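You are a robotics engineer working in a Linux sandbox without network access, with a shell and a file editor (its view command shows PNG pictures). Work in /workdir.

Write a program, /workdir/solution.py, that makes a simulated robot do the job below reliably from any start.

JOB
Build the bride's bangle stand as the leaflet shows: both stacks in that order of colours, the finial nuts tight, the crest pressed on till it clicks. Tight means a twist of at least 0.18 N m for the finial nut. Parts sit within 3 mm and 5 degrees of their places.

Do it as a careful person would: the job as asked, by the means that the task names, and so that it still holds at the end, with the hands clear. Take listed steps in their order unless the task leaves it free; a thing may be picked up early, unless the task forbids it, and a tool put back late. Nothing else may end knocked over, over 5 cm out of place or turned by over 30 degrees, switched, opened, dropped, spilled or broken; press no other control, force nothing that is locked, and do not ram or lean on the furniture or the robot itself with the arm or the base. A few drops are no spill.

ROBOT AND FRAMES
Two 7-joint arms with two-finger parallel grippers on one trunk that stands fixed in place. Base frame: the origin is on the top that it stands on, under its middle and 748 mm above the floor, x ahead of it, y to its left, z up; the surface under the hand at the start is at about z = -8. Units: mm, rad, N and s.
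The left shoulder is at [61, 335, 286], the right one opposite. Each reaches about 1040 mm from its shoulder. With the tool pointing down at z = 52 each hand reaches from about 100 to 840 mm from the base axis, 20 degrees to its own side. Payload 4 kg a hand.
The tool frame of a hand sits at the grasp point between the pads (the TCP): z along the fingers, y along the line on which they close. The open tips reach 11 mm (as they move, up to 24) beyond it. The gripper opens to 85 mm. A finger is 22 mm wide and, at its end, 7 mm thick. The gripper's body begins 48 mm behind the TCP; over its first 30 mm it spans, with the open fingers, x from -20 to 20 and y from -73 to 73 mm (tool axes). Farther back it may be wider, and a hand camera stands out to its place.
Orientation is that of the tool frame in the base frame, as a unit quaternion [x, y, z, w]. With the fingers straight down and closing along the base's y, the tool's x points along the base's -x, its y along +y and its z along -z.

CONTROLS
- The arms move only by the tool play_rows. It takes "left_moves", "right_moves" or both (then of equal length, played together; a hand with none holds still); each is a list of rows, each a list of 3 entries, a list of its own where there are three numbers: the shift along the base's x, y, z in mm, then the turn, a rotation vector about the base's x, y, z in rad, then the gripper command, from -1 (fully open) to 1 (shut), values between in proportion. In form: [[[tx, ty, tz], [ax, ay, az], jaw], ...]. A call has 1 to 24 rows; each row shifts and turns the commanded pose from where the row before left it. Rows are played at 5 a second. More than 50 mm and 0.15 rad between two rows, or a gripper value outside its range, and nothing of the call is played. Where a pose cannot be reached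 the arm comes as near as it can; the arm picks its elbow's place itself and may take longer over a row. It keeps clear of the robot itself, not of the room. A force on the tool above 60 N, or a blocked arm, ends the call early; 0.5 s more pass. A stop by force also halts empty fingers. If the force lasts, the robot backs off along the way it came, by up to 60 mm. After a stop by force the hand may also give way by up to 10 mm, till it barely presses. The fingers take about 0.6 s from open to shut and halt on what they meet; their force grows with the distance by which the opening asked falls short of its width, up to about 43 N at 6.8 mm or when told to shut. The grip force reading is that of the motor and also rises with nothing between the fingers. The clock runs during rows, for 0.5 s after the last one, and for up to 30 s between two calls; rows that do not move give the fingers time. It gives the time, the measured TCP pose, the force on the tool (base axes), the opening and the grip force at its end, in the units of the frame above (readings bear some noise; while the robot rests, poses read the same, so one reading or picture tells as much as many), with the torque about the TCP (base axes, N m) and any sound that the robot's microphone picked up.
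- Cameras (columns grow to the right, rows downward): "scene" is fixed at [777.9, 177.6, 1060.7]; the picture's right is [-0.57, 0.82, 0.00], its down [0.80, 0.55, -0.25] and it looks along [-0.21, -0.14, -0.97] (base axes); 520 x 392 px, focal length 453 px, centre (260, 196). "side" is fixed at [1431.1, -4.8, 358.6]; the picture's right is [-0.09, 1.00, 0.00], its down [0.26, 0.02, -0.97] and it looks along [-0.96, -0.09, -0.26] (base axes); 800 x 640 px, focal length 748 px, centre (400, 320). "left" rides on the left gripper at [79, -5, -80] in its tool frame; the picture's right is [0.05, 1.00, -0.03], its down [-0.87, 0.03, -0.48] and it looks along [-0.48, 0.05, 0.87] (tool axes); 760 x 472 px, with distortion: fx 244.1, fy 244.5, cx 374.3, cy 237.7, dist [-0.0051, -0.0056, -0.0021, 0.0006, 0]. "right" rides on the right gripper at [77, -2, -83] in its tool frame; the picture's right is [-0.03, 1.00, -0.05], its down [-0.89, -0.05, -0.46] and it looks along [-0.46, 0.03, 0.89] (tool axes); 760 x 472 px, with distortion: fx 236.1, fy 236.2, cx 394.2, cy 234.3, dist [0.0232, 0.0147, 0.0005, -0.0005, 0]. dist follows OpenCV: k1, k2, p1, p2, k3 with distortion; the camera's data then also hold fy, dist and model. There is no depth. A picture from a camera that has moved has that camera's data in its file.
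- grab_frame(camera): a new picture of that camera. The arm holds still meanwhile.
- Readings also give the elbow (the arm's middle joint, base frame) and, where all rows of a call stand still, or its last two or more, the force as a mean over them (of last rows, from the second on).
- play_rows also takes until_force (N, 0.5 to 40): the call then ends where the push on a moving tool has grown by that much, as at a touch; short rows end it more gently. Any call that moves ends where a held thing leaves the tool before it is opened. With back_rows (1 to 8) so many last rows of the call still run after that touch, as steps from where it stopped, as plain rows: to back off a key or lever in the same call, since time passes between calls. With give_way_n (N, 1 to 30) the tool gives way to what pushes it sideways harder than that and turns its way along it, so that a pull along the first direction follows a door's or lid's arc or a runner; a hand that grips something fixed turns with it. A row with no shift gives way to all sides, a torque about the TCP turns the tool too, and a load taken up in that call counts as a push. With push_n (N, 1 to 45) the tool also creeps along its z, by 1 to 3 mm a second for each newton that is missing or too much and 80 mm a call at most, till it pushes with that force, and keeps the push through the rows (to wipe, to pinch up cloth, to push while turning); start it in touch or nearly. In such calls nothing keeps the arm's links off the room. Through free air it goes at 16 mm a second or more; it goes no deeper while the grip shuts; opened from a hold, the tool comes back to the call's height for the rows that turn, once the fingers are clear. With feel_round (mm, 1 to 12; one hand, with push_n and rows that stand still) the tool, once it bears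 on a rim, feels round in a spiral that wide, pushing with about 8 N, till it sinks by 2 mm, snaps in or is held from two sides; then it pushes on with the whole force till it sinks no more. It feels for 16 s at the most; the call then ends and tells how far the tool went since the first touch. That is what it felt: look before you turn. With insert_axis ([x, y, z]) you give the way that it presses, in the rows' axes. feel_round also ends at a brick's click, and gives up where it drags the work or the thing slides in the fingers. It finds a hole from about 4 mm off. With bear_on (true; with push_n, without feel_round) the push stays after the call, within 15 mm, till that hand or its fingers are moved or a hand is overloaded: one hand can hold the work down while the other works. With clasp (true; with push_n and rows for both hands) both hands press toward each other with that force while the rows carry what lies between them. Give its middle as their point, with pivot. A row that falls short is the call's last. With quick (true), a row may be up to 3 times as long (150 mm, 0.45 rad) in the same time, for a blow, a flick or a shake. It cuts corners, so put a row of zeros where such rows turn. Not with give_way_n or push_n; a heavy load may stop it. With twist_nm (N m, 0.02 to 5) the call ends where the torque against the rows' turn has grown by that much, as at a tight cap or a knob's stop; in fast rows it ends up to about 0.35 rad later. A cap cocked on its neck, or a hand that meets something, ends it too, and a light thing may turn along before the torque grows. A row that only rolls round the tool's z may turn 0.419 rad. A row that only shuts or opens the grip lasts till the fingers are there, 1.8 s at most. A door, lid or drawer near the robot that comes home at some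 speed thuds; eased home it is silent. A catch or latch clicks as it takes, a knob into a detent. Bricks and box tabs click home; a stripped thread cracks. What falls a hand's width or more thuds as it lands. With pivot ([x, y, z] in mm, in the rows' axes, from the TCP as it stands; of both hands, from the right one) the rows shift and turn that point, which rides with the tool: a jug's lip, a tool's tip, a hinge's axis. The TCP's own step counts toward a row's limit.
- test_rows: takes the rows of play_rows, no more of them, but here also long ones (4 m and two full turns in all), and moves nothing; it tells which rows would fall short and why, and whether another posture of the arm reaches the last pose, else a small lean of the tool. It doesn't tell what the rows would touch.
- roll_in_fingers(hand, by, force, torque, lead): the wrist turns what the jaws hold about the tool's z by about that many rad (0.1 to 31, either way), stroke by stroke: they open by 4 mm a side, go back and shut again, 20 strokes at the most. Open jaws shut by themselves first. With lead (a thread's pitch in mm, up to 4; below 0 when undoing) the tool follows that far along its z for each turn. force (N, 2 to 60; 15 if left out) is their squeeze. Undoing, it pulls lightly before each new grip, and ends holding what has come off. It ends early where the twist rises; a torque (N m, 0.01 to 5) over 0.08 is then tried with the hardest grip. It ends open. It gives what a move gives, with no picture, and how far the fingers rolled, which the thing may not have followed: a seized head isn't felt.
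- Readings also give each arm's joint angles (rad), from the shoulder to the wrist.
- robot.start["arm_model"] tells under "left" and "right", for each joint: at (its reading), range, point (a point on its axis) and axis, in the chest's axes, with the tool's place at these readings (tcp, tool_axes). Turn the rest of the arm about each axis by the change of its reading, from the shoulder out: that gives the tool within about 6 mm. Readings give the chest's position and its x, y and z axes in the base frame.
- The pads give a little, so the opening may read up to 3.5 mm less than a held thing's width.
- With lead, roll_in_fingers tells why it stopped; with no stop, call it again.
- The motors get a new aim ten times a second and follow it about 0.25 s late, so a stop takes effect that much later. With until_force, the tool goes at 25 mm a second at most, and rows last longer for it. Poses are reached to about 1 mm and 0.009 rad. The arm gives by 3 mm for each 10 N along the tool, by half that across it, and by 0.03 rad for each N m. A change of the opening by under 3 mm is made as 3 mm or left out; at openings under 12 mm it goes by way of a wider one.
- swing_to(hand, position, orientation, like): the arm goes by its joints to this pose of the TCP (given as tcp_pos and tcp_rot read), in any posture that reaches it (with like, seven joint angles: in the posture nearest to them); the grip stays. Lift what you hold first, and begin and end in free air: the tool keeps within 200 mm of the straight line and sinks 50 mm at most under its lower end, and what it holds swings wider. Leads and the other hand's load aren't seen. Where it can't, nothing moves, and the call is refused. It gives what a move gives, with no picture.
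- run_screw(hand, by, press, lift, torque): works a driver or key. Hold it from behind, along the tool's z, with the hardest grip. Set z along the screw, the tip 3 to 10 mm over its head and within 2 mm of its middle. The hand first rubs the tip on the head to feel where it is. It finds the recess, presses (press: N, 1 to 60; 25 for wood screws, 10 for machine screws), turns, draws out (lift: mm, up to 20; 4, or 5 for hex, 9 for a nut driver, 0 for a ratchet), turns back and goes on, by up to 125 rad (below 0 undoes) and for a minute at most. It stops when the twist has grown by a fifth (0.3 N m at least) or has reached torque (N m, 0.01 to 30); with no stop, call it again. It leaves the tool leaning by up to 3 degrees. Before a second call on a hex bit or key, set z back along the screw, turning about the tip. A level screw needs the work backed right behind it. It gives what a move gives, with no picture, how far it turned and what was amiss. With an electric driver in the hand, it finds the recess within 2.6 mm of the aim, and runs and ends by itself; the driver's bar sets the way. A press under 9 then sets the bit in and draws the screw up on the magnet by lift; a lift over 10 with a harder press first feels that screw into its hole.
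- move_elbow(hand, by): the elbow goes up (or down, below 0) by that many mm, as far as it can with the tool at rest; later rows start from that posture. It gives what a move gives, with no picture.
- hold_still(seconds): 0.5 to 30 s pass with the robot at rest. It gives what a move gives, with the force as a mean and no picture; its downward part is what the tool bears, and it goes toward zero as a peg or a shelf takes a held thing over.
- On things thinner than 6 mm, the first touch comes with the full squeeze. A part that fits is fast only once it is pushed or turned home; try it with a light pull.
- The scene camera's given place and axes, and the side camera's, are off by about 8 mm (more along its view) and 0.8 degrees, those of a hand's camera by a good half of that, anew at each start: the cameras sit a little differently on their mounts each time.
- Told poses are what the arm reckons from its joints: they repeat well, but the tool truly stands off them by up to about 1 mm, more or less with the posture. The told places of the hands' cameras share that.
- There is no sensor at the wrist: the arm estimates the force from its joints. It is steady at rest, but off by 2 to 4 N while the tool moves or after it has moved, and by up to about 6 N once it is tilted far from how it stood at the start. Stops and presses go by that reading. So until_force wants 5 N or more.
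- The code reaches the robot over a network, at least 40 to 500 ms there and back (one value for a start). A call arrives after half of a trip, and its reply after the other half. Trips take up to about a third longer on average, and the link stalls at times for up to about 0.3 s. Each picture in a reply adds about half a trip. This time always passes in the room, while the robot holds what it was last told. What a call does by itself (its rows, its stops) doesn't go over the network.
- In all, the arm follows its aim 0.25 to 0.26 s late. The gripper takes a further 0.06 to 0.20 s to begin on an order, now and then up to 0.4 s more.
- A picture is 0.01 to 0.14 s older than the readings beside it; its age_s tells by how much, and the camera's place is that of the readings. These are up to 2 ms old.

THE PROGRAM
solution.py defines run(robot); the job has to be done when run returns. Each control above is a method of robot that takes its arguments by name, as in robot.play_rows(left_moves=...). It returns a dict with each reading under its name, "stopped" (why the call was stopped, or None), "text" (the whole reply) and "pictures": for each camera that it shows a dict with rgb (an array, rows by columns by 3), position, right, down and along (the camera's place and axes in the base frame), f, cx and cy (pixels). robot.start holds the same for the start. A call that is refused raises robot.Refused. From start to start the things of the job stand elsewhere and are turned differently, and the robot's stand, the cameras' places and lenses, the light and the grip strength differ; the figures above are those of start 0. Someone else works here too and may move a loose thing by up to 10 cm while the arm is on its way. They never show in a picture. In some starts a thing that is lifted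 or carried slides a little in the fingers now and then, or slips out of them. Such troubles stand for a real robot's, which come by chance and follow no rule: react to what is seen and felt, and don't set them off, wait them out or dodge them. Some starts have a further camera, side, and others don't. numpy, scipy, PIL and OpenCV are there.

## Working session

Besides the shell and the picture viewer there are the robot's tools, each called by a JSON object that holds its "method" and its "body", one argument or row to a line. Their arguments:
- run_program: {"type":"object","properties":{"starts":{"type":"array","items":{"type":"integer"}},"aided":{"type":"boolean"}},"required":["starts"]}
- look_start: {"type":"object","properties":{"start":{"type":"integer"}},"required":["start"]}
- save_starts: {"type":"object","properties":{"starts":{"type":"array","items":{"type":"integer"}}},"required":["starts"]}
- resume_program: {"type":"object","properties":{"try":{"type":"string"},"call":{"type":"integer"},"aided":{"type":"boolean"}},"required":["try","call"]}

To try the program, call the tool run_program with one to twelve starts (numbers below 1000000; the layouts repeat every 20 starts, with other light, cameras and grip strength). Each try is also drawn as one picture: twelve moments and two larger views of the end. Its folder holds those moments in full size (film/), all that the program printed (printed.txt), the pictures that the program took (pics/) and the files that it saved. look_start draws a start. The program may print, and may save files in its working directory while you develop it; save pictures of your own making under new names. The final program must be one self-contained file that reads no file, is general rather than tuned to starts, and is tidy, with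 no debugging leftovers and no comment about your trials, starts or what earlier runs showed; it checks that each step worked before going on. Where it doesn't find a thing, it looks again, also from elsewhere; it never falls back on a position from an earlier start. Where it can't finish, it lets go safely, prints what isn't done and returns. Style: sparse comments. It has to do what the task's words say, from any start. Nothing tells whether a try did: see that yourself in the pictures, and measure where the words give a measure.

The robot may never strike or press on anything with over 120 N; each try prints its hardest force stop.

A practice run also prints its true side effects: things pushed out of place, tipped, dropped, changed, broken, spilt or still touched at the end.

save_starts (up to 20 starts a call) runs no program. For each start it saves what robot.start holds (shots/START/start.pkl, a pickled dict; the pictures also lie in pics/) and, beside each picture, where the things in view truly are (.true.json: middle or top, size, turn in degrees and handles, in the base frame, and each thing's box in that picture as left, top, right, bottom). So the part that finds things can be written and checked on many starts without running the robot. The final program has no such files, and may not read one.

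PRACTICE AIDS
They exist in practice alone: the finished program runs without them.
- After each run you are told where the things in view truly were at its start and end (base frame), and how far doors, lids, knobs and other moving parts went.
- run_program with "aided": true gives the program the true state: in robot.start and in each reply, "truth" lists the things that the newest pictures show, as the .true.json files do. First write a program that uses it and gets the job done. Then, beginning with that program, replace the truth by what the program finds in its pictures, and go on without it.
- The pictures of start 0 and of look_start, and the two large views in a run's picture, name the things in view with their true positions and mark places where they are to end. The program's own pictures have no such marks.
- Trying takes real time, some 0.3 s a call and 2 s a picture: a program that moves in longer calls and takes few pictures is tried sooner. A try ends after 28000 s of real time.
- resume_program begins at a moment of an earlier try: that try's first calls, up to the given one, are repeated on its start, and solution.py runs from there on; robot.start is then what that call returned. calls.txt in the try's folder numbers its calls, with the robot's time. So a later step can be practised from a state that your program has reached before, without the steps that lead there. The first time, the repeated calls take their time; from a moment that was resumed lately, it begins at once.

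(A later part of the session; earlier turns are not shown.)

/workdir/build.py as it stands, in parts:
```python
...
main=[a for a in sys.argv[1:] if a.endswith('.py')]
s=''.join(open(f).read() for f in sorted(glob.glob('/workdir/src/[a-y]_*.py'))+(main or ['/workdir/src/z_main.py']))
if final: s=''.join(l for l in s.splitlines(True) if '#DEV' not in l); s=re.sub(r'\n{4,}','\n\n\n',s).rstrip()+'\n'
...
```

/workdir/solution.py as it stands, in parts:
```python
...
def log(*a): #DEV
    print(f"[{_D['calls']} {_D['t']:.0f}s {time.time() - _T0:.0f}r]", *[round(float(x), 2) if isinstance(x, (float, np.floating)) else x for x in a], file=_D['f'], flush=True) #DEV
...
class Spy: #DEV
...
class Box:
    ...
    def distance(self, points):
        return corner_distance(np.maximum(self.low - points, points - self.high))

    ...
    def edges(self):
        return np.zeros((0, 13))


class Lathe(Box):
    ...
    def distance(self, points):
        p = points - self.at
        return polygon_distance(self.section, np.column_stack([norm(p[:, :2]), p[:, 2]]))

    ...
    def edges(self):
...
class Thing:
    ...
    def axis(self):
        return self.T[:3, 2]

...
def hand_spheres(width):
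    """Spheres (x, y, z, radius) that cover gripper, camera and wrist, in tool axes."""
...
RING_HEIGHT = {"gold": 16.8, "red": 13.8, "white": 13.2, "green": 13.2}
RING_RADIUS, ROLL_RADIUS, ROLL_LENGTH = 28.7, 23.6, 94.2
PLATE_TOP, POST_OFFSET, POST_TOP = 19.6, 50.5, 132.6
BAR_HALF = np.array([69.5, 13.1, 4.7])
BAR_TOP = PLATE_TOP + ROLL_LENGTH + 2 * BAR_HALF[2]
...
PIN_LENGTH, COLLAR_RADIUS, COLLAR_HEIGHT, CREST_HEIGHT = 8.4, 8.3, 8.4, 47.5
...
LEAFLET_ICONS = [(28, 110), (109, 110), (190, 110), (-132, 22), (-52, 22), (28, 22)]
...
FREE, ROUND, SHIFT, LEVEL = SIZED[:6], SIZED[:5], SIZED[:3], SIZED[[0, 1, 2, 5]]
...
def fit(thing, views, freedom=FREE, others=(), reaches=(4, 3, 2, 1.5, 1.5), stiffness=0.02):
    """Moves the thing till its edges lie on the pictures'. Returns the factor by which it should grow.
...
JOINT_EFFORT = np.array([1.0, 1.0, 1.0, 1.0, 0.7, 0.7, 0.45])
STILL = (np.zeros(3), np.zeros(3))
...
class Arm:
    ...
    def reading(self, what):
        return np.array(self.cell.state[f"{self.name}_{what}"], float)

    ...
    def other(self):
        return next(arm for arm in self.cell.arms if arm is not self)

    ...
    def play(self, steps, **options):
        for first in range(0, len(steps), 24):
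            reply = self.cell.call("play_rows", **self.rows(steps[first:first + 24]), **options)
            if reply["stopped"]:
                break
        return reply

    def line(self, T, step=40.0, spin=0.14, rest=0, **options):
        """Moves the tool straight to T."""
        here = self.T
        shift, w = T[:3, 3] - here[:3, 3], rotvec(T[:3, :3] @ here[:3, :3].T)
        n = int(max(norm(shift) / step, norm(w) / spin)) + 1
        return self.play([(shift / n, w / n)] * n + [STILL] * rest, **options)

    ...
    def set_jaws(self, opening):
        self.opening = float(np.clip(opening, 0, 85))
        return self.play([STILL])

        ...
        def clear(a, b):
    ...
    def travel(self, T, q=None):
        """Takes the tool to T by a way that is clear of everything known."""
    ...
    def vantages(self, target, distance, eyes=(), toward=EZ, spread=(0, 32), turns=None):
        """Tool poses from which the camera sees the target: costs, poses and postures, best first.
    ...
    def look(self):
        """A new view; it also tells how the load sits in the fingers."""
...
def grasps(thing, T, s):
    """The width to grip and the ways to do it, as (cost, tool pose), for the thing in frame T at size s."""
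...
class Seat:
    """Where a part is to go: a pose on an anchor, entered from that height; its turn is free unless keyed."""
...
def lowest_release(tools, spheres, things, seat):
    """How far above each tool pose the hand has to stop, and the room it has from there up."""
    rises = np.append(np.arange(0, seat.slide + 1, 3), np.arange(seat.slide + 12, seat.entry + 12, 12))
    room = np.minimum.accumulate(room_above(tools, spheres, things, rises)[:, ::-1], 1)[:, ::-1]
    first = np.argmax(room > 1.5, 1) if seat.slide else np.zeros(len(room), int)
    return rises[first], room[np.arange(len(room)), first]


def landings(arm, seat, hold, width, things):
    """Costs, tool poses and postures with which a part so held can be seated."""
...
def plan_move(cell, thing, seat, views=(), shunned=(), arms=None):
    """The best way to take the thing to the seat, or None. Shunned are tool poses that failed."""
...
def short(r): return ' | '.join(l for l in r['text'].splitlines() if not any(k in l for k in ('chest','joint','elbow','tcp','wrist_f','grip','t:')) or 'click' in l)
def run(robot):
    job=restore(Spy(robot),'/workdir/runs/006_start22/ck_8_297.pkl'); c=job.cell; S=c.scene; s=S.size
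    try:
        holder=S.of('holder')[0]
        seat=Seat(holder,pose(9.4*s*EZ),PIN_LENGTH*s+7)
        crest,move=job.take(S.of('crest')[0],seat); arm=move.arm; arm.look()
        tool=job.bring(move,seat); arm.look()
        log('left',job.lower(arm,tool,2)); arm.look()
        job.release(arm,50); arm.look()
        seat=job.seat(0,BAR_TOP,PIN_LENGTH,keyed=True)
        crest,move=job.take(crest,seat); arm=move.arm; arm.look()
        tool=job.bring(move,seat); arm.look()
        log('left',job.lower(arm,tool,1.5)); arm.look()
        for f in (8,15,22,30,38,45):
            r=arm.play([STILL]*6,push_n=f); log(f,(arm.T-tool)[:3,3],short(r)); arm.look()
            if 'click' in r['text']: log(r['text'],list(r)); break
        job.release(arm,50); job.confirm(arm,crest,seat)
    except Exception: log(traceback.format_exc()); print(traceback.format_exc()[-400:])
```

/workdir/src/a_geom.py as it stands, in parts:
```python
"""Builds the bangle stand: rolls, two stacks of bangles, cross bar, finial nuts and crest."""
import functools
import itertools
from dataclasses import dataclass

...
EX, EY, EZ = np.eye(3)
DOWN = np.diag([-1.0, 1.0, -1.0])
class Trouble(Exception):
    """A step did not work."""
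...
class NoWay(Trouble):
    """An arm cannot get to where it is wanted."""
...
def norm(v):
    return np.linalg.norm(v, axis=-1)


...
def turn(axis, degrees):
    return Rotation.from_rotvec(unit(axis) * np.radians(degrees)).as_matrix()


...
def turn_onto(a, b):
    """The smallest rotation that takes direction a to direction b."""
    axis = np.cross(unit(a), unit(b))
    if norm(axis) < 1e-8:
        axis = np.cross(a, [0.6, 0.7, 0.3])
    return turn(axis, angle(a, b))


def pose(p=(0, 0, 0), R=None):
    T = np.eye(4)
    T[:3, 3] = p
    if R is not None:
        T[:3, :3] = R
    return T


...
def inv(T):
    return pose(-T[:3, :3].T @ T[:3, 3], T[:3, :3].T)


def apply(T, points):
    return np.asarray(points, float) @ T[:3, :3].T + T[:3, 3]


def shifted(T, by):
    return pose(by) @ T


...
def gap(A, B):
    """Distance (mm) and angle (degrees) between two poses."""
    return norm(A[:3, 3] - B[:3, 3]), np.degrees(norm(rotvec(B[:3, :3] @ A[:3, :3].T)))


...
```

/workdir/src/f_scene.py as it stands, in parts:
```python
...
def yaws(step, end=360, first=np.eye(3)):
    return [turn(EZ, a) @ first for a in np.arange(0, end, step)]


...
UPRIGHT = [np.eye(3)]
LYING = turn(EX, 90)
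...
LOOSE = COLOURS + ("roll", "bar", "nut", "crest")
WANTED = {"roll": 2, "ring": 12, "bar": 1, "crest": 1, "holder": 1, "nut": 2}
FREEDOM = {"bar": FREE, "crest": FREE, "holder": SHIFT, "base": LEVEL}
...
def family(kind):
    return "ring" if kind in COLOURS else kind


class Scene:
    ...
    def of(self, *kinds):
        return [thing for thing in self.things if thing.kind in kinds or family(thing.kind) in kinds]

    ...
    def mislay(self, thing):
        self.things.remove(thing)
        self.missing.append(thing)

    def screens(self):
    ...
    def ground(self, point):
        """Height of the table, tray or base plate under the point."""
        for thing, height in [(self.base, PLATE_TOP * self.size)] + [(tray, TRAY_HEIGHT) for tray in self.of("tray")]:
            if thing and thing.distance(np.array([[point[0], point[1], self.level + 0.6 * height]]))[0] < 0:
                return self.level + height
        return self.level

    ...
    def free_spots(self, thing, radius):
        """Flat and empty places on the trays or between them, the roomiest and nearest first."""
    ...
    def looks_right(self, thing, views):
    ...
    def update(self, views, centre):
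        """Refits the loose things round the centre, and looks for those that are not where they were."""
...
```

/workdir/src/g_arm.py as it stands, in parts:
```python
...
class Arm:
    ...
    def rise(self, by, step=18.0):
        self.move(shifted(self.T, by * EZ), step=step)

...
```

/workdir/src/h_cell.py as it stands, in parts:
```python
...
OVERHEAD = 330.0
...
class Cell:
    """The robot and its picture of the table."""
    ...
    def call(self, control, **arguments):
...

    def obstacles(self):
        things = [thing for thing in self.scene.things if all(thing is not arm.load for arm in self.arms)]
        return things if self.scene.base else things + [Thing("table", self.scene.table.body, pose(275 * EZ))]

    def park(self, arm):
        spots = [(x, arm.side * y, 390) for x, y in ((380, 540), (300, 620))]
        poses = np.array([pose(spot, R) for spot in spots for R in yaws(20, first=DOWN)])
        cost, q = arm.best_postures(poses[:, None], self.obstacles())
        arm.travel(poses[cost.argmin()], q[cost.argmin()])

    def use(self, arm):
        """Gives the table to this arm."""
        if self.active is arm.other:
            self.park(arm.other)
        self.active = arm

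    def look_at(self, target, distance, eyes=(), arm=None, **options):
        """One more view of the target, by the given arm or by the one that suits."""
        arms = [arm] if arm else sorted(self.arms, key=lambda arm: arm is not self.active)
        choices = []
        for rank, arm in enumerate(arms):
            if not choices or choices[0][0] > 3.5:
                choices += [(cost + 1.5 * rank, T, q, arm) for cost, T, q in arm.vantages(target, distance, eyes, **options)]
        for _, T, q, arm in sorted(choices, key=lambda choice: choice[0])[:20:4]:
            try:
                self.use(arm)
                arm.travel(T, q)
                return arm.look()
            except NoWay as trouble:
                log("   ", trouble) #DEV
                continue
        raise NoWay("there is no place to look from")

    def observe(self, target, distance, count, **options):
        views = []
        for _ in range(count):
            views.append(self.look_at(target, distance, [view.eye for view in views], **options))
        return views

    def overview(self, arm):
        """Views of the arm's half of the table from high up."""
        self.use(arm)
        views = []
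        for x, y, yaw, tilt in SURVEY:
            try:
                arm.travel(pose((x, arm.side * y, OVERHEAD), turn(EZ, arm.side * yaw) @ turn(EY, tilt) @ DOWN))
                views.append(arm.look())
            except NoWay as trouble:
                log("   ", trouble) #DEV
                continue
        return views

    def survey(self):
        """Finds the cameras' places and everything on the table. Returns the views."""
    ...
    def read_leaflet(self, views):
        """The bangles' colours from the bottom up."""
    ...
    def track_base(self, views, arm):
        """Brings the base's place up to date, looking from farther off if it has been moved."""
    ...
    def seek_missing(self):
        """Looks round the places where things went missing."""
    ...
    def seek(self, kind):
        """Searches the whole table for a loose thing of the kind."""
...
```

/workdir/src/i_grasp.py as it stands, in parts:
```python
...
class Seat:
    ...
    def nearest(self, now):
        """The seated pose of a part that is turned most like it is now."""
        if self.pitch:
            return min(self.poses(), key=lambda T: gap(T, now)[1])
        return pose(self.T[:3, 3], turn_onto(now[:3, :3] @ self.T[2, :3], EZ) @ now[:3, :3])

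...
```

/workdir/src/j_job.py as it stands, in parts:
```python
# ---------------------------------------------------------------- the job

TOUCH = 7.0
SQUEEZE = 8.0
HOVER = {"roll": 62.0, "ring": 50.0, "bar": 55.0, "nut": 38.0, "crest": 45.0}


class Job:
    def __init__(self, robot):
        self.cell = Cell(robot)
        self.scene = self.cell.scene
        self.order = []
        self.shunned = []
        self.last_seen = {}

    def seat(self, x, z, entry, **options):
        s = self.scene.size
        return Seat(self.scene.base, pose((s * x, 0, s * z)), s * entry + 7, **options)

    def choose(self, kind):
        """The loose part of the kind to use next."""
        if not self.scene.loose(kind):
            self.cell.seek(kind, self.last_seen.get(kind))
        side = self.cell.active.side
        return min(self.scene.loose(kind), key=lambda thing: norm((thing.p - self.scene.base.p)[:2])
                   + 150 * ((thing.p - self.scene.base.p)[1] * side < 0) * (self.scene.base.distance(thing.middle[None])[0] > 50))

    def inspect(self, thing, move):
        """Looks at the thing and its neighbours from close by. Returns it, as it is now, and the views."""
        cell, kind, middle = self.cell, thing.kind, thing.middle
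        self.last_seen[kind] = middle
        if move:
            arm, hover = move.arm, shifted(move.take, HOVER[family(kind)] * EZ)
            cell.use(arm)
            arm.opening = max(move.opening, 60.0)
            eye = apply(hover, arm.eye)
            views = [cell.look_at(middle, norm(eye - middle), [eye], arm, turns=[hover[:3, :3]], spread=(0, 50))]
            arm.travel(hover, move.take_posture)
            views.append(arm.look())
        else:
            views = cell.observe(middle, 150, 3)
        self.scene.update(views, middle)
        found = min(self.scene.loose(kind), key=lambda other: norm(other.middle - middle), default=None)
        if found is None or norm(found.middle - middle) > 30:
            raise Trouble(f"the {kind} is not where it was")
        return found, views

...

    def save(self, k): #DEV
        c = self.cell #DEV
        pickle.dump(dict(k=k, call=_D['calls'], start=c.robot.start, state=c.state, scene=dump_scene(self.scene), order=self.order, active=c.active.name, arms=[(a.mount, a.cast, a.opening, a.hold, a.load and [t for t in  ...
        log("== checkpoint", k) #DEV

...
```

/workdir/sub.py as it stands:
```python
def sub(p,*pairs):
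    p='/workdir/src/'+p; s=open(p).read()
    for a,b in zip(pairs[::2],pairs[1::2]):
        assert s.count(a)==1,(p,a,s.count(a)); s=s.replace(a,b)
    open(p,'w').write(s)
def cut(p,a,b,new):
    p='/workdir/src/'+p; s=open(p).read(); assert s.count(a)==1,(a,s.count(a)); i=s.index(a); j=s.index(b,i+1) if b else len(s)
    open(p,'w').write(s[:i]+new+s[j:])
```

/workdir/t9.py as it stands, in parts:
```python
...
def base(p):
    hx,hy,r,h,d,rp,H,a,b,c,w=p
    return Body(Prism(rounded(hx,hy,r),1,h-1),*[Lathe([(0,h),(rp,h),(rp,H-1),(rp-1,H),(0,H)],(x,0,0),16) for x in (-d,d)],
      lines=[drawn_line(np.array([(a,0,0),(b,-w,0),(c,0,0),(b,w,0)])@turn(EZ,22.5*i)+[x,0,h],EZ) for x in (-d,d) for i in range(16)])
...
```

```bash
cd /workdir && python3 - <<'E'
import sys; sys.path.insert(0,'/workdir')
from sub import *
s=open('src/j_job.py').read()
tail=s[s.index('    def save(self, k): #DEV'):]
open('src/j_handling.py','w').write('''# ---------------------------------------------------------------- handling parts

TOUCH = 7.0
SQUEEZE = 8.0
AWKWARD = 11.0
HOVER = {"roll": 62.0, "ring": 50.0, "bar": 55.0, "nut": 45.0, "crest": 50.0}
LIFT = {"roll": 125.0, "ring": 34.0, "bar": 30.0, "nut": 30.0, "crest": 30.0}
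LAID_DOWN = {"roll": LYING, "nut": LYING, "crest": turn(EX, 97)}


def cheapest(moves):
    return min(filter(None, moves), key=lambda move: move.cost, default=None)


class Handler:
    """Picks parts up and puts them down."""

    def __init__(self, robot):
        self.cell = Cell(robot)
        self.scene = self.cell.scene
        self.shunned = []
        self.move = None

    def plan(self, thing, seats, views=()):
        return cheapest(plan_move(self.cell, thing, seat, views, self.shunned) for seat in seats)

    def resting_seats(self, thing, turns, pitch=0.0):
        """Seats on free ground for the thing, turned in each of these ways."""
        scene, seats = self.scene, []
        for R in turns:
            corners = thing.body.edges[:, :3] @ R.T
            for spot in scene.free_spots(thing, norm(corners[:, :2]).max()):
                seats.append(Seat(scene.table, pose(spot - scene.table.p - corners[:, 2].min() * EZ, R), 15.0, pitch))
        return seats

    def inspect(self, thing, move):
        """Looks at the thing and its neighbours from close by. Returns it, as it is now, and the views."""
        cell, kind, middle = self.cell, thing.kind, thing.middle
        if move:
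            arm, hover = move.arm, shifted(move.take, HOVER[family(kind)] * EZ)
            cell.use(arm)
            arm.opening = max(move.opening, 60.0)
            eye = apply(hover, arm.eye)
            views = [cell.look_aside(arm, hover, middle)]
            arm.travel(hover, move.take_posture)
            views.append(arm.look())
        else:
            views = cell.observe(middle, 150, 3)
        self.scene.update(views, middle)
        found = min(self.scene.loose(kind), key=lambda other: norm(other.middle - middle), default=None)
        if found is None or norm(found.middle - middle) > 30:
            raise Trouble(f"the {NAMES[kind]} is not where it was")
        return found, views

    def take(self, move):
        """Looks closely at the move's part and picks it up. Returns the move as it then is."""
        for _ in range(3):
            first = move
            try:
                thing, views = self.inspect(move.thing, move)
            except NoWay:
                self.shunned.append(move.take)
                raise
            move = self.plan(thing, [move.seat], views)
            if not move:
                raise Trouble(f"there is no room to grasp the {NAMES[thing.kind]}")
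            if move.arm is first.arm and gap(move.take, first.take)[1] < 45:
                break
        self.shunned.append(move.take)
        self.grip(move)
        self.shunned.pop()
        return move

    def grip(self, move):
        arm, thing, kind = move.arm, move.thing, family(move.thing.kind)
        self.cell.use(arm)
        hover = shifted(move.take, HOVER[kind] * EZ)
        if max(gap(arm.T, hover)) > 6:
            arm.travel(hover, move.take_posture)
        arm.opening = move.opening
        top = apply(thing.T, thing.body.skin)[:, 2].max() - apply(move.take, hand_spheres(move.opening)[:, :3])[:, 2].min()
        arm.move(shifted(move.take, min(top + 8, HOVER[kind]) * EZ), 0.7, step=20, rest=1)
        if self.lower(arm, move.take, 4) > 3:
            raise Trouble(f"the fingers met something beside the {NAMES[thing.kind]}")
        arm.set_jaws(move.width - SQUEEZE)
        log("   grip", thing.kind, move.width, arm.width, arm.reading("grip_force"), (arm.T - move.take)[:3, 3], arm.reading("wrist_force")) #DEV
        if not max(move.width - 5, 2.6) < arm.width < move.width + 2.5:
            arm.set_jaws(move.opening)
            raise Trouble(f"the fingers did not close on the {NAMES[thing.kind]}")
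        self.move = move
        arm.load, arm.hold = thing, inv(arm.T) @ move.take @ move.hold
        arm.hold[1, 3] = move.hold[1, 3]
        arm.rise(LIFT[kind], LIFT[kind] / 4)

    def bring(self, move):
        """Carries the load to just above its seat and lines it up. Returns the tool pose that seats it."""
        arm, seat, scene = move.arm, move.seat, self.scene
        for _ in range(3):
            before = seat.T
            hover = shifted(seat.tool(arm.hold, move.leave), (seat.entry + 8) * EZ)
            arm.travel(shifted(hover, 14 * EZ), move.leave_posture)
            if seat.anchor is scene.table:
                arm.look()
                break
            target = before[:3, 3].copy()
            if seat.anchor is scene.base:
                target[2] = scene.level + scene.size * (BAR_TOP if scene.fitted else 70)
            views = [self.cell.look_aside(arm, hover, target)]
            arm.travel(hover, move.leave_posture)
            views.append(arm.look())
            if seat.anchor is scene.base:
                self.cell.track_base(views, arm)
            else:
                fit(seat.anchor, views, SHIFT, self.cell.obstacles(), stiffness=(0.02, 0.02, 0.3))
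                if not scene.looks_right(seat.anchor, views):
                    scene.mislay(seat.anchor)
                    raise Trouble("the crest's holder is not where it was")
            if gap(seat.T, before)[0] < 10:
                break
        tool = seat.tool(arm.hold, arm.T)
        arm.move(shifted(tool, seat.entry * EZ), 0.5)
        return tool

    def lower(self, arm, tool, step):
        """Goes down to the tool pose till something is touched. Returns the height that is left."""
        arm.line(tool, step=step, until_force=TOUCH)
        log("   lower", (arm.T - tool)[:3, 3], arm.reading("wrist_force"), arm.width) #DEV
        return arm.T[2, 3] - tool[2, 3]

    def feel_for_hole(self, arm):
        reply = arm.play([STILL] * 3, push_n=8, feel_round=4, insert_axis=[0, 0, -1])
        log("   FEEL", [l for l in reply["text"].splitlines() if "went" in l]) #DEV

    def release(self, arm):
        """Lets go and rises till the fingers are above the part and what it sits on."""
        thing, arm.load = arm.load, None
        thing.T = arm.T @ arm.hold
        arm.set_jaws(max(arm.width + 10, 20))
        self.withdraw(arm)

    def withdraw(self, arm):
        tips = apply(arm.T, hand_spheres(arm.opening)[:, :3])
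        lowest = tips[tips[:, 2].argmin()]
        tops = [apply(thing.T, thing.body.skin)[:, 2].max() for thing in self.scene.of("base", *WANTED)
                if norm((thing.middle - lowest)[:2]) < thing.reach + 40]
        arm.rise(max(max(tops, default=0) + 18 - lowest[2], 20))

    def set_down(self, move):
        """Puts the load on the ground or into its holder."""
        arm = move.arm
        tool = self.bring(move)
        if self.lower(arm, shifted(tool, -3 * EZ), 2) > 8 and move.seat.anchor is not self.scene.table:
            self.feel_for_hole(arm)
        self.release(arm)

    def put_aside(self, arm):
        """Puts the load on free ground."""
        thing, moves = arm.load, []
        for seat in self.resting_seats(thing, UPRIGHT + [LAID_DOWN[thing.kind]] if thing.kind in LAID_DOWN else UPRIGHT):
            cost, tools, q = landings(arm, seat, arm.hold, arm.width, self.cell.obstacles())
            k = np.argmin(cost + 0.2 * norm((q - arm.q) * JOINT_EFFORT))
            moves.append(replace(self.move, cost=cost[k], seat=seat, leave=tools[k], leave_posture=q[k]))
        if not moves or np.isinf(cheapest(moves).cost):
            raise NoWay(f"there is no place to put the {NAMES[thing.kind]} down")
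        self.set_down(cheapest(moves))

    def rearrange(self, thing, seats):
        """A move after which the thing is easier to take to one of the seats: of itself, else of a neighbour."""
        def attitude(thing):
            return LAID_DOWN.get(thing.kind, np.eye(3)) if abs(thing.axis[2]) < 0.8 else np.eye(3)

        here, options = thing.T, []
        for rest in self.resting_seats(thing, yaws(60, first=attitude(thing)), 360):
            thing.T = rest.T
            onward = self.plan(thing, seats[:2])
            thing.T = here
            if onward:
                options.append((onward.cost, rest))
        for _, rest in sorted(options, key=lambda option: option[0])[:8]:
            if move := self.plan(thing, [rest]):
                return move
        neighbours = [other for other in self.scene.loose(*LOOSE) if other is not thing
                      and norm(other.middle - thing.middle) < other.reach + thing.reach + 20]
        return cheapest(self.plan(other, self.resting_seats(other, [attitude(other)])) for other in neighbours)

    def sits(self, thing, seat):
        """Looks whether the thing, which is not in the scene, sits in the seat. If so it joins the fitted parts."""
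        scene, arm, views = self.scene, self.cell.active, []
        seated = Thing(thing.kind, thing.body, seat.nearest(thing.T))
        arm.opening = max(arm.opening, 60.0)
        for turns in ([arm.T[:3, :3]], None, None):
            views.append(self.cell.look_at(seated.middle, 165, [view.eye for view in views], arm, turns, spread=(38, 60)))
            trial = replace(seated)
            fit(trial, views, FREEDOM.get(thing.kind, ROUND), scene.things, stiffness=0.4)
            log("   sits", trial.quality, trial.middle - seated.middle, gap(trial.T, seated.T)[1]) #DEV
            if scene.looks_right(trial, views) and norm(trial.middle - seated.middle) < 3.5 and gap(trial.T, seated.T)[1] < 5:
                thing.T = seated.T
                scene.things.append(thing)
                scene.fitted.append(thing)
                scene.missing.remove(thing)
                return True
        return False

    def confirm(self, thing, seat):
        self.scene.mislay(thing)
        if not self.sits(thing, seat):
            raise Trouble(f"the {NAMES[thing.kind]} does not sit in its place")

    def recover(self):
        """Gets the working hand free and empty after something went wrong."""
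        arm = self.cell.active
        if not arm.load and arm.width > arm.opening + 2:
            arm.set_jaws(arm.width + 10)
        if arm.T[2, 3] < OVERHEAD:
            self.withdraw(arm)
        if arm.load:
            self.put_aside(arm)


''')
open('src/k_job.py','w').write('''# ---------------------------------------------------------------- the job

TRIES = 6
POSTS = (-POST_OFFSET, POST_OFFSET)
THREAD_PITCH, THREAD_RUN = 1.0, 4.8
TWIST_WANTED = 0.3  # well over the 0.18 N m asked for, since the reading scatters by about 0.1


class Job(Handler):
    def __init__(self, robot):
        super().__init__(robot)
        self.order = []
        self.rolled = dict.fromkeys(POSTS, 0.0)

    def seat(self, x, z, entry, **options):
        s = self.scene.size
        return Seat(self.scene.base, pose((s * x, 0, s * z)), s * entry + 7, **options)

    def stands(self, thing):
        """Where a nut or the crest can be stood upright, to be taken from above."""
        if thing.kind == "nut":
            return self.resting_seats(thing, UPRIGHT)
        s = self.scene.size
        holders = [Seat(holder, pose(s * HOLDER_HEIGHT * EZ), s * PIN_LENGTH + 7) for holder in self.scene.of("holder")]
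        return holders or [self.seat(0, BAR_TOP + 2, PIN_LENGTH, pitch=180)]

    def fetch(self, kind, seat):
        """Picks up a part of the kind in a grasp that serves for the seat."""
        scene = self.scene

        def remoteness(thing):
            across = (thing.p - scene.base.p)[1] * self.cell.active.side < 0 and scene.base.distance(thing.middle[None])[0] > 50
            return norm((thing.p - scene.base.p)[:2]) + 150 * across - 500 * (kind == "nut" and thing.axis[2] > 0.9)

        for helped in range(4):
            if not scene.loose(kind):
                self.cell.seek(kind)
            things = sorted(scene.loose(kind), key=remoteness)
            goals = {thing: self.stands(thing) if kind in ("nut", "crest") and thing.axis[2] < 0.97 else [seat] for thing in things}
            moves = (self.plan(thing, goals[thing]) for thing in things)
            move = next((move for move in moves if move and (helped or move.cost < AWKWARD)), None)
            if not move:
                log("   REARRANGE", kind) #DEV
                thing = self.inspect(things[0], None)[0]
                direct = self.plan(thing, goals[things[0]])
                move = direct if direct and direct.cost < AWKWARD else cheapest([direct, self.rearrange(thing, goals[things[0]])])
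            if not move:
                break
            move = self.take(move)
            if move.seat is seat:
                return move
            self.set_down(move)
        raise Trouble(f"the {NAMES[kind]} cannot be grasped")

    def fit_part(self, kind, seat, push_home):
        """Fetches a part, works it into the seat with push_home, lets go and looks that it sits."""
        move = self.fetch(kind, seat)
        arm = move.arm
        try:
            for _ in range(3):
                tool = self.bring(move)
                if push_home(arm, tool, seat):
                    break
                log("   NOT HOME") #DEV
                arm.rise(tool[2, 3] + seat.entry + 15 - arm.T[2, 3], 6)
            else:
                raise Trouble(f"the {NAMES[kind]} does not go into its place")
        except Slipped:
            log("   SLIPPED", move.thing.middle) #DEV
            self.withdraw(arm)
            if norm((move.thing.p - seat.T[:3, 3])[:2]) < 20 and kind != "crest" and self.sits(move.thing, seat):
                return
            raise
        self.release(arm)
        self.confirm(move.thing, seat)

    def slide_on_posts(self, arm, tool, seat):
        """Lowers a bored part over the post's tip, feeling for it if it bears on the tip, and on down."""
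        if self.lower(arm, shifted(tool, (seat.entry - 15) * EZ), 2.5) > 2.5:
            self.feel_for_hole(arm)
        return self.lower(arm, pose((*arm.T[:2, 3], tool[2, 3] + 0.5), tool[:3, :3]), 5) < 5

    def slide_on_roll(self, arm, tool, seat):
        """Takes a bangle as far down its roll as the hand has room; it slides the rest."""
        early = lowest_release(tool[None], hand_spheres(arm.width + 3), self.cell.obstacles(), seat)[0][0]
        log("   early", early) #DEV
        return self.lower(arm, shifted(tool, (early + 1) * EZ), 5) < 10

    def set_on_thread(self, arm, tool, seat):
        if self.lower(arm, shifted(tool, -3 * EZ), 2) > 5:
            self.feel_for_hole(arm)
        return arm.T[2, 3] - tool[2, 3] < 2.5

    def press_in(self, arm, tool, seat):
        """Presses the crest's pin into the bar, harder and harder, till it clicks."""
        self.cell.sounds = ""
        if self.lower(arm, shifted(tool, -EZ), 1.5) > 6.5:
            self.feel_for_hole(arm)
        for force in (15, 25, 35, 45, 45):
            if self.cell.heard("snap", "click") or arm.T[2, 3] - tool[2, 3] > 5.5:
                break
            arm.play([STILL] * 7, push_n=force)
            log("   press", force, (arm.T - tool)[:3, 3]) #DEV
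        return self.cell.heard("snap", "click")

    def fit_roll(self, x):
        self.fit_part("roll", self.seat(x, PLATE_TOP + ROLL_LENGTH / 2, POST_TOP - PLATE_TOP), self.slide_on_posts)

    def fit_bangle(self, x, layer):
        colour = self.order[layer]
        floor = PLATE_TOP + sum(RING_HEIGHT[below] for below in self.order[:layer])
        self.fit_part(colour, self.seat(x, floor + RING_HEIGHT[colour] / 2, POST_TOP - floor, slide=60.0), self.slide_on_roll)

    def fit_bar(self):
        seat = self.seat(0, BAR_TOP - BAR_HALF[2], POST_TOP - PLATE_TOP - ROLL_LENGTH, pitch=180)
        self.fit_part("bar", seat, self.slide_on_posts)

    def fit_crest(self):
        self.fit_part("crest", self.seat(0, BAR_TOP, PIN_LENGTH, pitch=180), self.press_in)

    def fit_nut(self, x):
        seat = self.seat(x, BAR_TOP, 40, wound_up=True)
        if not self.nut_on(seat):
            self.rolled[x] = 0.0
            start = self.seat(x, BAR_TOP + THREAD_RUN, POST_TOP - BAR_TOP - THREAD_RUN)
            self.fit_part("nut", start, self.set_on_thread)
        nut = self.nut_on(seat)
        arm, tool = self.reach_round(nut, seat)
        down = self.run_down(arm, tool, x)
        tight = down and self.tighten(arm, tool)
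        self.withdraw(arm)
        if self.cell.heard("crack"):
            raise Trouble("a thread has cracked")
        if not tight:
            raise Trouble("the finial nut does not get tight")
        self.confirm(nut, seat)

    def nut_on(self, seat):
        return next((part for part in self.scene.fitted if part.kind == "nut" and gap(part.T, seat.T)[0] < 20), None)

    def reach_round(self, nut, seat):
        """Brings open fingers above a started nut. Returns the arm and the tool pose for the nut run down."""
        width, ways = grasps(nut, np.eye(4), self.scene.size)
        hold, others = inv(ways[0][1]), [thing for thing in self.scene.things if thing is not nut]
        options = [(cost + (arm is not self.cell.active), arm, tool, q) for arm in self.cell.arms
                   for cost, tool, q in zip(*landings(arm, seat, hold, width, others))]
        cost, arm, tool, q = min(options, key=lambda option: option[0])
        if np.isinf(cost):
            raise NoWay("the finial nut is out of reach")
        self.cell.use(arm)
        arm.opening = 60.0
        hover = shifted(tool, seat.entry * EZ)
        arm.travel(shifted(hover, 15 * EZ), q)
        views = [self.cell.look_aside(arm, hover, nut.p)]
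        arm.travel(hover, q)
        self.cell.track_base(views + [arm.look()], arm)
        tool = seat.tool(hold, tool)
        arm.opening = width + 13
        arm.travel(shifted(tool, seat.entry * EZ), q)
        if self.lower(arm, shifted(tool, THREAD_RUN * EZ), 5) > 3:
            raise Trouble("the fingers met something beside the finial nut")
        return arm, tool

    def run_down(self, arm, tool, x):
        """Spins the nut down its thread till the twist rises."""
        def roll(by):
            reply = self.cell.call("roll_in_fingers", hand=arm.name, by=by, torque=0.07, lead=float(np.sign(by)) * THREAD_PITCH)
            self.rolled[x] += np.sign(by) * abs(reply["fingers rolled"])
            log("   rolled", self.rolled[x], (arm.T - tool)[:3, 3], arm.q) #DEV
            return reply

        whole = 2 * np.pi * THREAD_RUN / THREAD_PITCH
        for _ in range(6):
            left = THREAD_RUN * max(1 - self.rolled[x] / whole, 0)
            arm.move(pose(tool[:3, 3] + left * EZ, turn_onto(arm.T[:3, 2], -EZ) @ arm.T[:3, :3]), 0.5)
            reply = roll(20.0)
            if reply["stopped"] and self.rolled[x] > 0.7 * whole:
                return True
            if reply["stopped"] and reply["fingers rolled"] < 1:
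                roll(-self.rolled[x] - 1)
                arm.set_jaws(arm.opening)
        return False

    def tighten(self, arm, tool):
        """Turns the nut on in small steps, bearing down to keep the base from turning, till the twist is enough."""
        def step(**options):
            centring = np.append((tool - arm.T)[:2, 3] / 2, 0)
            arm.play([(centring, -0.04 * EZ)] * 2 + [STILL] * 2, **options)
            return arm.reading("ft_torque")[2]

        loose = arm.opening
        for _ in range(3):
            arm.move(tool, 0.5)
            idle = max(np.mean([step() for _ in range(3)]), 0)
            arm.set_jaws(0)
            twists = [0.0] * 3
            while len(twists) < 17 and np.mean(twists[-3:]) < TWIST_WANTED:
                twists.append(step(push_n=7) - idle)
                log("   twist", twists[-1], idle, arm.width, (arm.T - tool)[:3, 3]) #DEV
            arm.set_jaws(loose)
            if np.mean(twists[-3:]) >= TWIST_WANTED:
                return True
        return False

    def find_parts(self):
        self.order = self.cell.read_leaflet(self.cell.survey())
        log(self.order, {k: len(self.scene.of(k)) for k in WANTED}, self.scene.size) #DEV

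    def steps(self):
        for n, x in enumerate(POSTS, 1):
            yield f"velvet roll {n}", functools.partial(self.fit_roll, x)
        for layer, (n, x) in itertools.product(range(len(LEAFLET_ICONS)), enumerate(POSTS, 1)):
            yield f"bangle {layer + 1} of stack {n}", functools.partial(self.fit_bangle, x, layer)
        yield "cross bar", self.fit_bar
        for n, x in enumerate(POSTS, 1):
            yield f"finial nut {n}", functools.partial(self.fit_nut, x)
        yield "crest", self.fit_crest

    def attempt(self, step):
        for left in range(TRIES - 1, -1, -1):
            try:
                if left < TRIES - 1:
                    self.recover()
                self.cell.seek_missing()
                return step()
            except Trouble:
                log("   TROUBLE", traceback.format_exc(limit=-3).replace("\\n", " ")[-330:]); print(_D['calls'], traceback.format_exc().splitlines()[-1][11:100]) #DEV
                if not left:
                    raise

    def finish(self):
        """Empties the hands and takes them clear."""
        for arm in sorted(self.cell.arms, key=lambda arm: arm is not self.cell.active):
            with contextlib.suppress(Trouble):
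                if arm.load or arm.width > arm.opening + 2:
                    self.recover()
            with contextlib.suppress(Trouble):
                if arm.T[2, 3] < OVERHEAD:
                    self.withdraw(arm)
                    self.cell.park(arm)

'''+tail)
import os; os.remove('src/j_job.py')
open('src/z_main.py','w').write('''
def run(robot):
    robot = Spy(robot) #DEV
    job = Job(robot)
    steps = list(job.steps())
    try:
        job.find_parts()
        while steps:
            job.save(18 - len(steps)); log("==", steps[0][0]) #DEV
            job.attempt(steps[0][1])
            steps.pop(0)
        print("The bangle stand is built.")
    except Trouble as trouble:
        print(f"Stopped because {trouble}. Not done: {', '.join(name for name, _ in steps)}.")
    except Exception: log(traceback.format_exc()); print(traceback.format_exc()[-400:]) #DEV
    finally:
        job.finish()
    log("END", len(steps), time.process_time(), resource.getrusage(0).ru_maxrss) #DEV
''')
sub('a_geom.py','import functools\n','import contextlib\nimport functools\n','import dataclass','import dataclass, replace')
sub('j_handling.py','''            eye = apply(hover, arm.eye)
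''','')
sub('f_scene.py','''        self.missing.append(thing)
''','''        self.fitted = [part for part in self.fitted if part is not thing]
        self.missing.append(thing)
''')
cut('h_cell.py','    def look_at(','    def observe','''    def look_at(self, target, distance, eyes=(), arm=None, turns=None, **options):
        """One more view of the target, by the given arm or by the one that suits, if possible with these turns of its tool."""
        arms = [arm] if arm else sorted(self.arms, key=lambda arm: arm is not self.active)
        choices = []
        for rank, viewer in enumerate(arms):
            if not choices or choices[0][0] > 3.5:
                choices += [(cost + 1.5 * rank, T, q, viewer)
                            for cost, T, q in viewer.vantages(target, distance, eyes, turns=turns, **options)]
        for _, T, q, viewer in sorted(choices, key=lambda choice: choice[0])[:20:4]:
            with contextlib.suppress(NoWay):
                self.use(viewer)
                viewer.travel(T, q)
                return viewer.look()
            log("   no way to a vantage") #DEV
        if turns:
            return self.look_at(target, distance, eyes, arm, **options)
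        raise NoWay("there is no place to look from")

    def look_aside(self, arm, tool, target):
        """A view that pairs well with the one from the tool pose."""
        eye = apply(tool, arm.eye)
        return self.look_at(target, norm(eye - target), [eye], arm, [tool[:3, :3]], spread=(0, 52))

''')
sub('h_cell.py','''    def obstacles(self):''','''    def heard(self, *sounds):
        return any(sound in self.sounds for sound in sounds)

    def obstacles(self):''','''            try:
                arm.travel(pose((x, arm.side * y, OVERHEAD), turn(EZ, arm.side * yaw) @ turn(EY, tilt) @ DOWN))
                views.append(arm.look())
            except NoWay as trouble:
                log("   ", trouble) #DEV
                continue
''','''            with contextlib.suppress(NoWay):
                arm.travel(pose((x, arm.side * y, OVERHEAD), turn(EZ, arm.side * yaw) @ turn(EY, tilt) @ DOWN))
                views.append(arm.look())
''')
E
python3 build.py && python3 -m pyflakes solution.py 2>&1 | head; cat t14.py fake.py; mkdir -p bak; cp -r src bak/src1
```

```text
2575 lines
python3.13: No module named pyflakes
from fake import *
from dev import _D
for r in sys.argv[1:]:
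    os.chdir('/tmp'); job=Job(Spy(Fake(int(r.split('start')[1])%20))); _D['f']=None; c=job.cell; S=c.scene
    load_scene(S,pickle.load(open(f'/workdir/runs/{r}/scene.pkl','rb'))); S.bar_rests=S.of('bar')[0].p
    for a in c.arms: c.park(a)
    c.active=c.arms[0]; job.order=['gold','red','white','green','red','gold']
    def go(t,seat):
        t0=time.time(); m=plan_move(c,t,seat); print(round(time.time()-t0,1),'s', 'NONE' if m is None else ''); t.T=seat.T; S.fitted.append(t)
    for x in (-50.5,50.5): go(job.choose('roll'),job.seat(x, PLATE_TOP + ROLL_LENGTH / 2, POST_TOP - PLATE_TOP))
    floor=PLATE_TOP
    for col in job.order:
        for x in (-50.5,50.5): go(job.choose(col),job.seat(x, floor + RING_HEIGHT[col] / 2, POST_TOP - floor, slide=60.0))
        floor+=RING_HEIGHT[col]
    go(job.choose('bar'),job.seat(0, BAR_TOP - BAR_HALF[2], POST_TOP - PLATE_TOP - ROLL_LENGTH, keyed=True))
    for n in S.loose('nut'):
        sp=S.free_spots(n,13); print(sp); go(n,Seat(S.table,pose(sp[0]-S.table.p),15.))
    for n in S.loose('crest'):
        plan_move(c,n,job.seat(0,BAR_TOP,PIN_LENGTH,keyed=True)); go(n,Seat(S.of('holder')[0],pose(9.4*EZ),15.))
"""kinematic stand-in for checking planning code offline"""
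from dev import *
from dev import _D
class Fake:
    class Refused(Exception): pass
    def __init__(s,n):
        s.start=start(n); s.s={k:v for k,v in s.start.items() if k!='pictures'}; s.s['stopped']=None; s.s['text']=''
        chest=pose(s.start["chest position"], np.transpose(s.start["chest axes"]))
        s.ch={h:Chain(s.start['arm_model'][h],chest) for h in HANDS}
    def put(s,h,T,q):
        q=s.ch[h].settle(np.array([q]),T)[0]; s.s[h+'_joint angles']=q; s.s[h+'_tcp_pos']=T[:3,3]; s.s[h+'_tcp_rot']=Rotation.from_matrix(T[:3,:3]).as_quat()
    def play_rows(s,**k):
        for h in HANDS:
            for d,w,j in k.get(h+'_moves',[]):
                assert norm(np.array(d))<=50 and norm(np.array(w))<=.15,(d,w)
                s.put(h,pose(np.add(s.s[h+'_tcp_pos'],d),rotmat(w)@Rotation.from_quat(s.s[h+'_tcp_rot']).as_matrix()),s.s[h+'_joint angles']); s.s['t']+=.2; s.s[h+'_width']=42.5*(1-j)
        s.s['t']+=.8; return dict(s.s)
    def test_rows(s,**k): return {'text':'every row is in reach'}
    def swing_to(s,hand,position,orientation,like):
        s.s['t']+=1+abs(np.subtract(like,s.s[hand+'_joint angles'])).max()/.45; s.put(hand,pose(position,Rotation.from_quat(orientation).as_matrix()),like); return dict(s.s)
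    def grab_frame(s,camera): return {'pictures':s.start['pictures'],'text':''}
```

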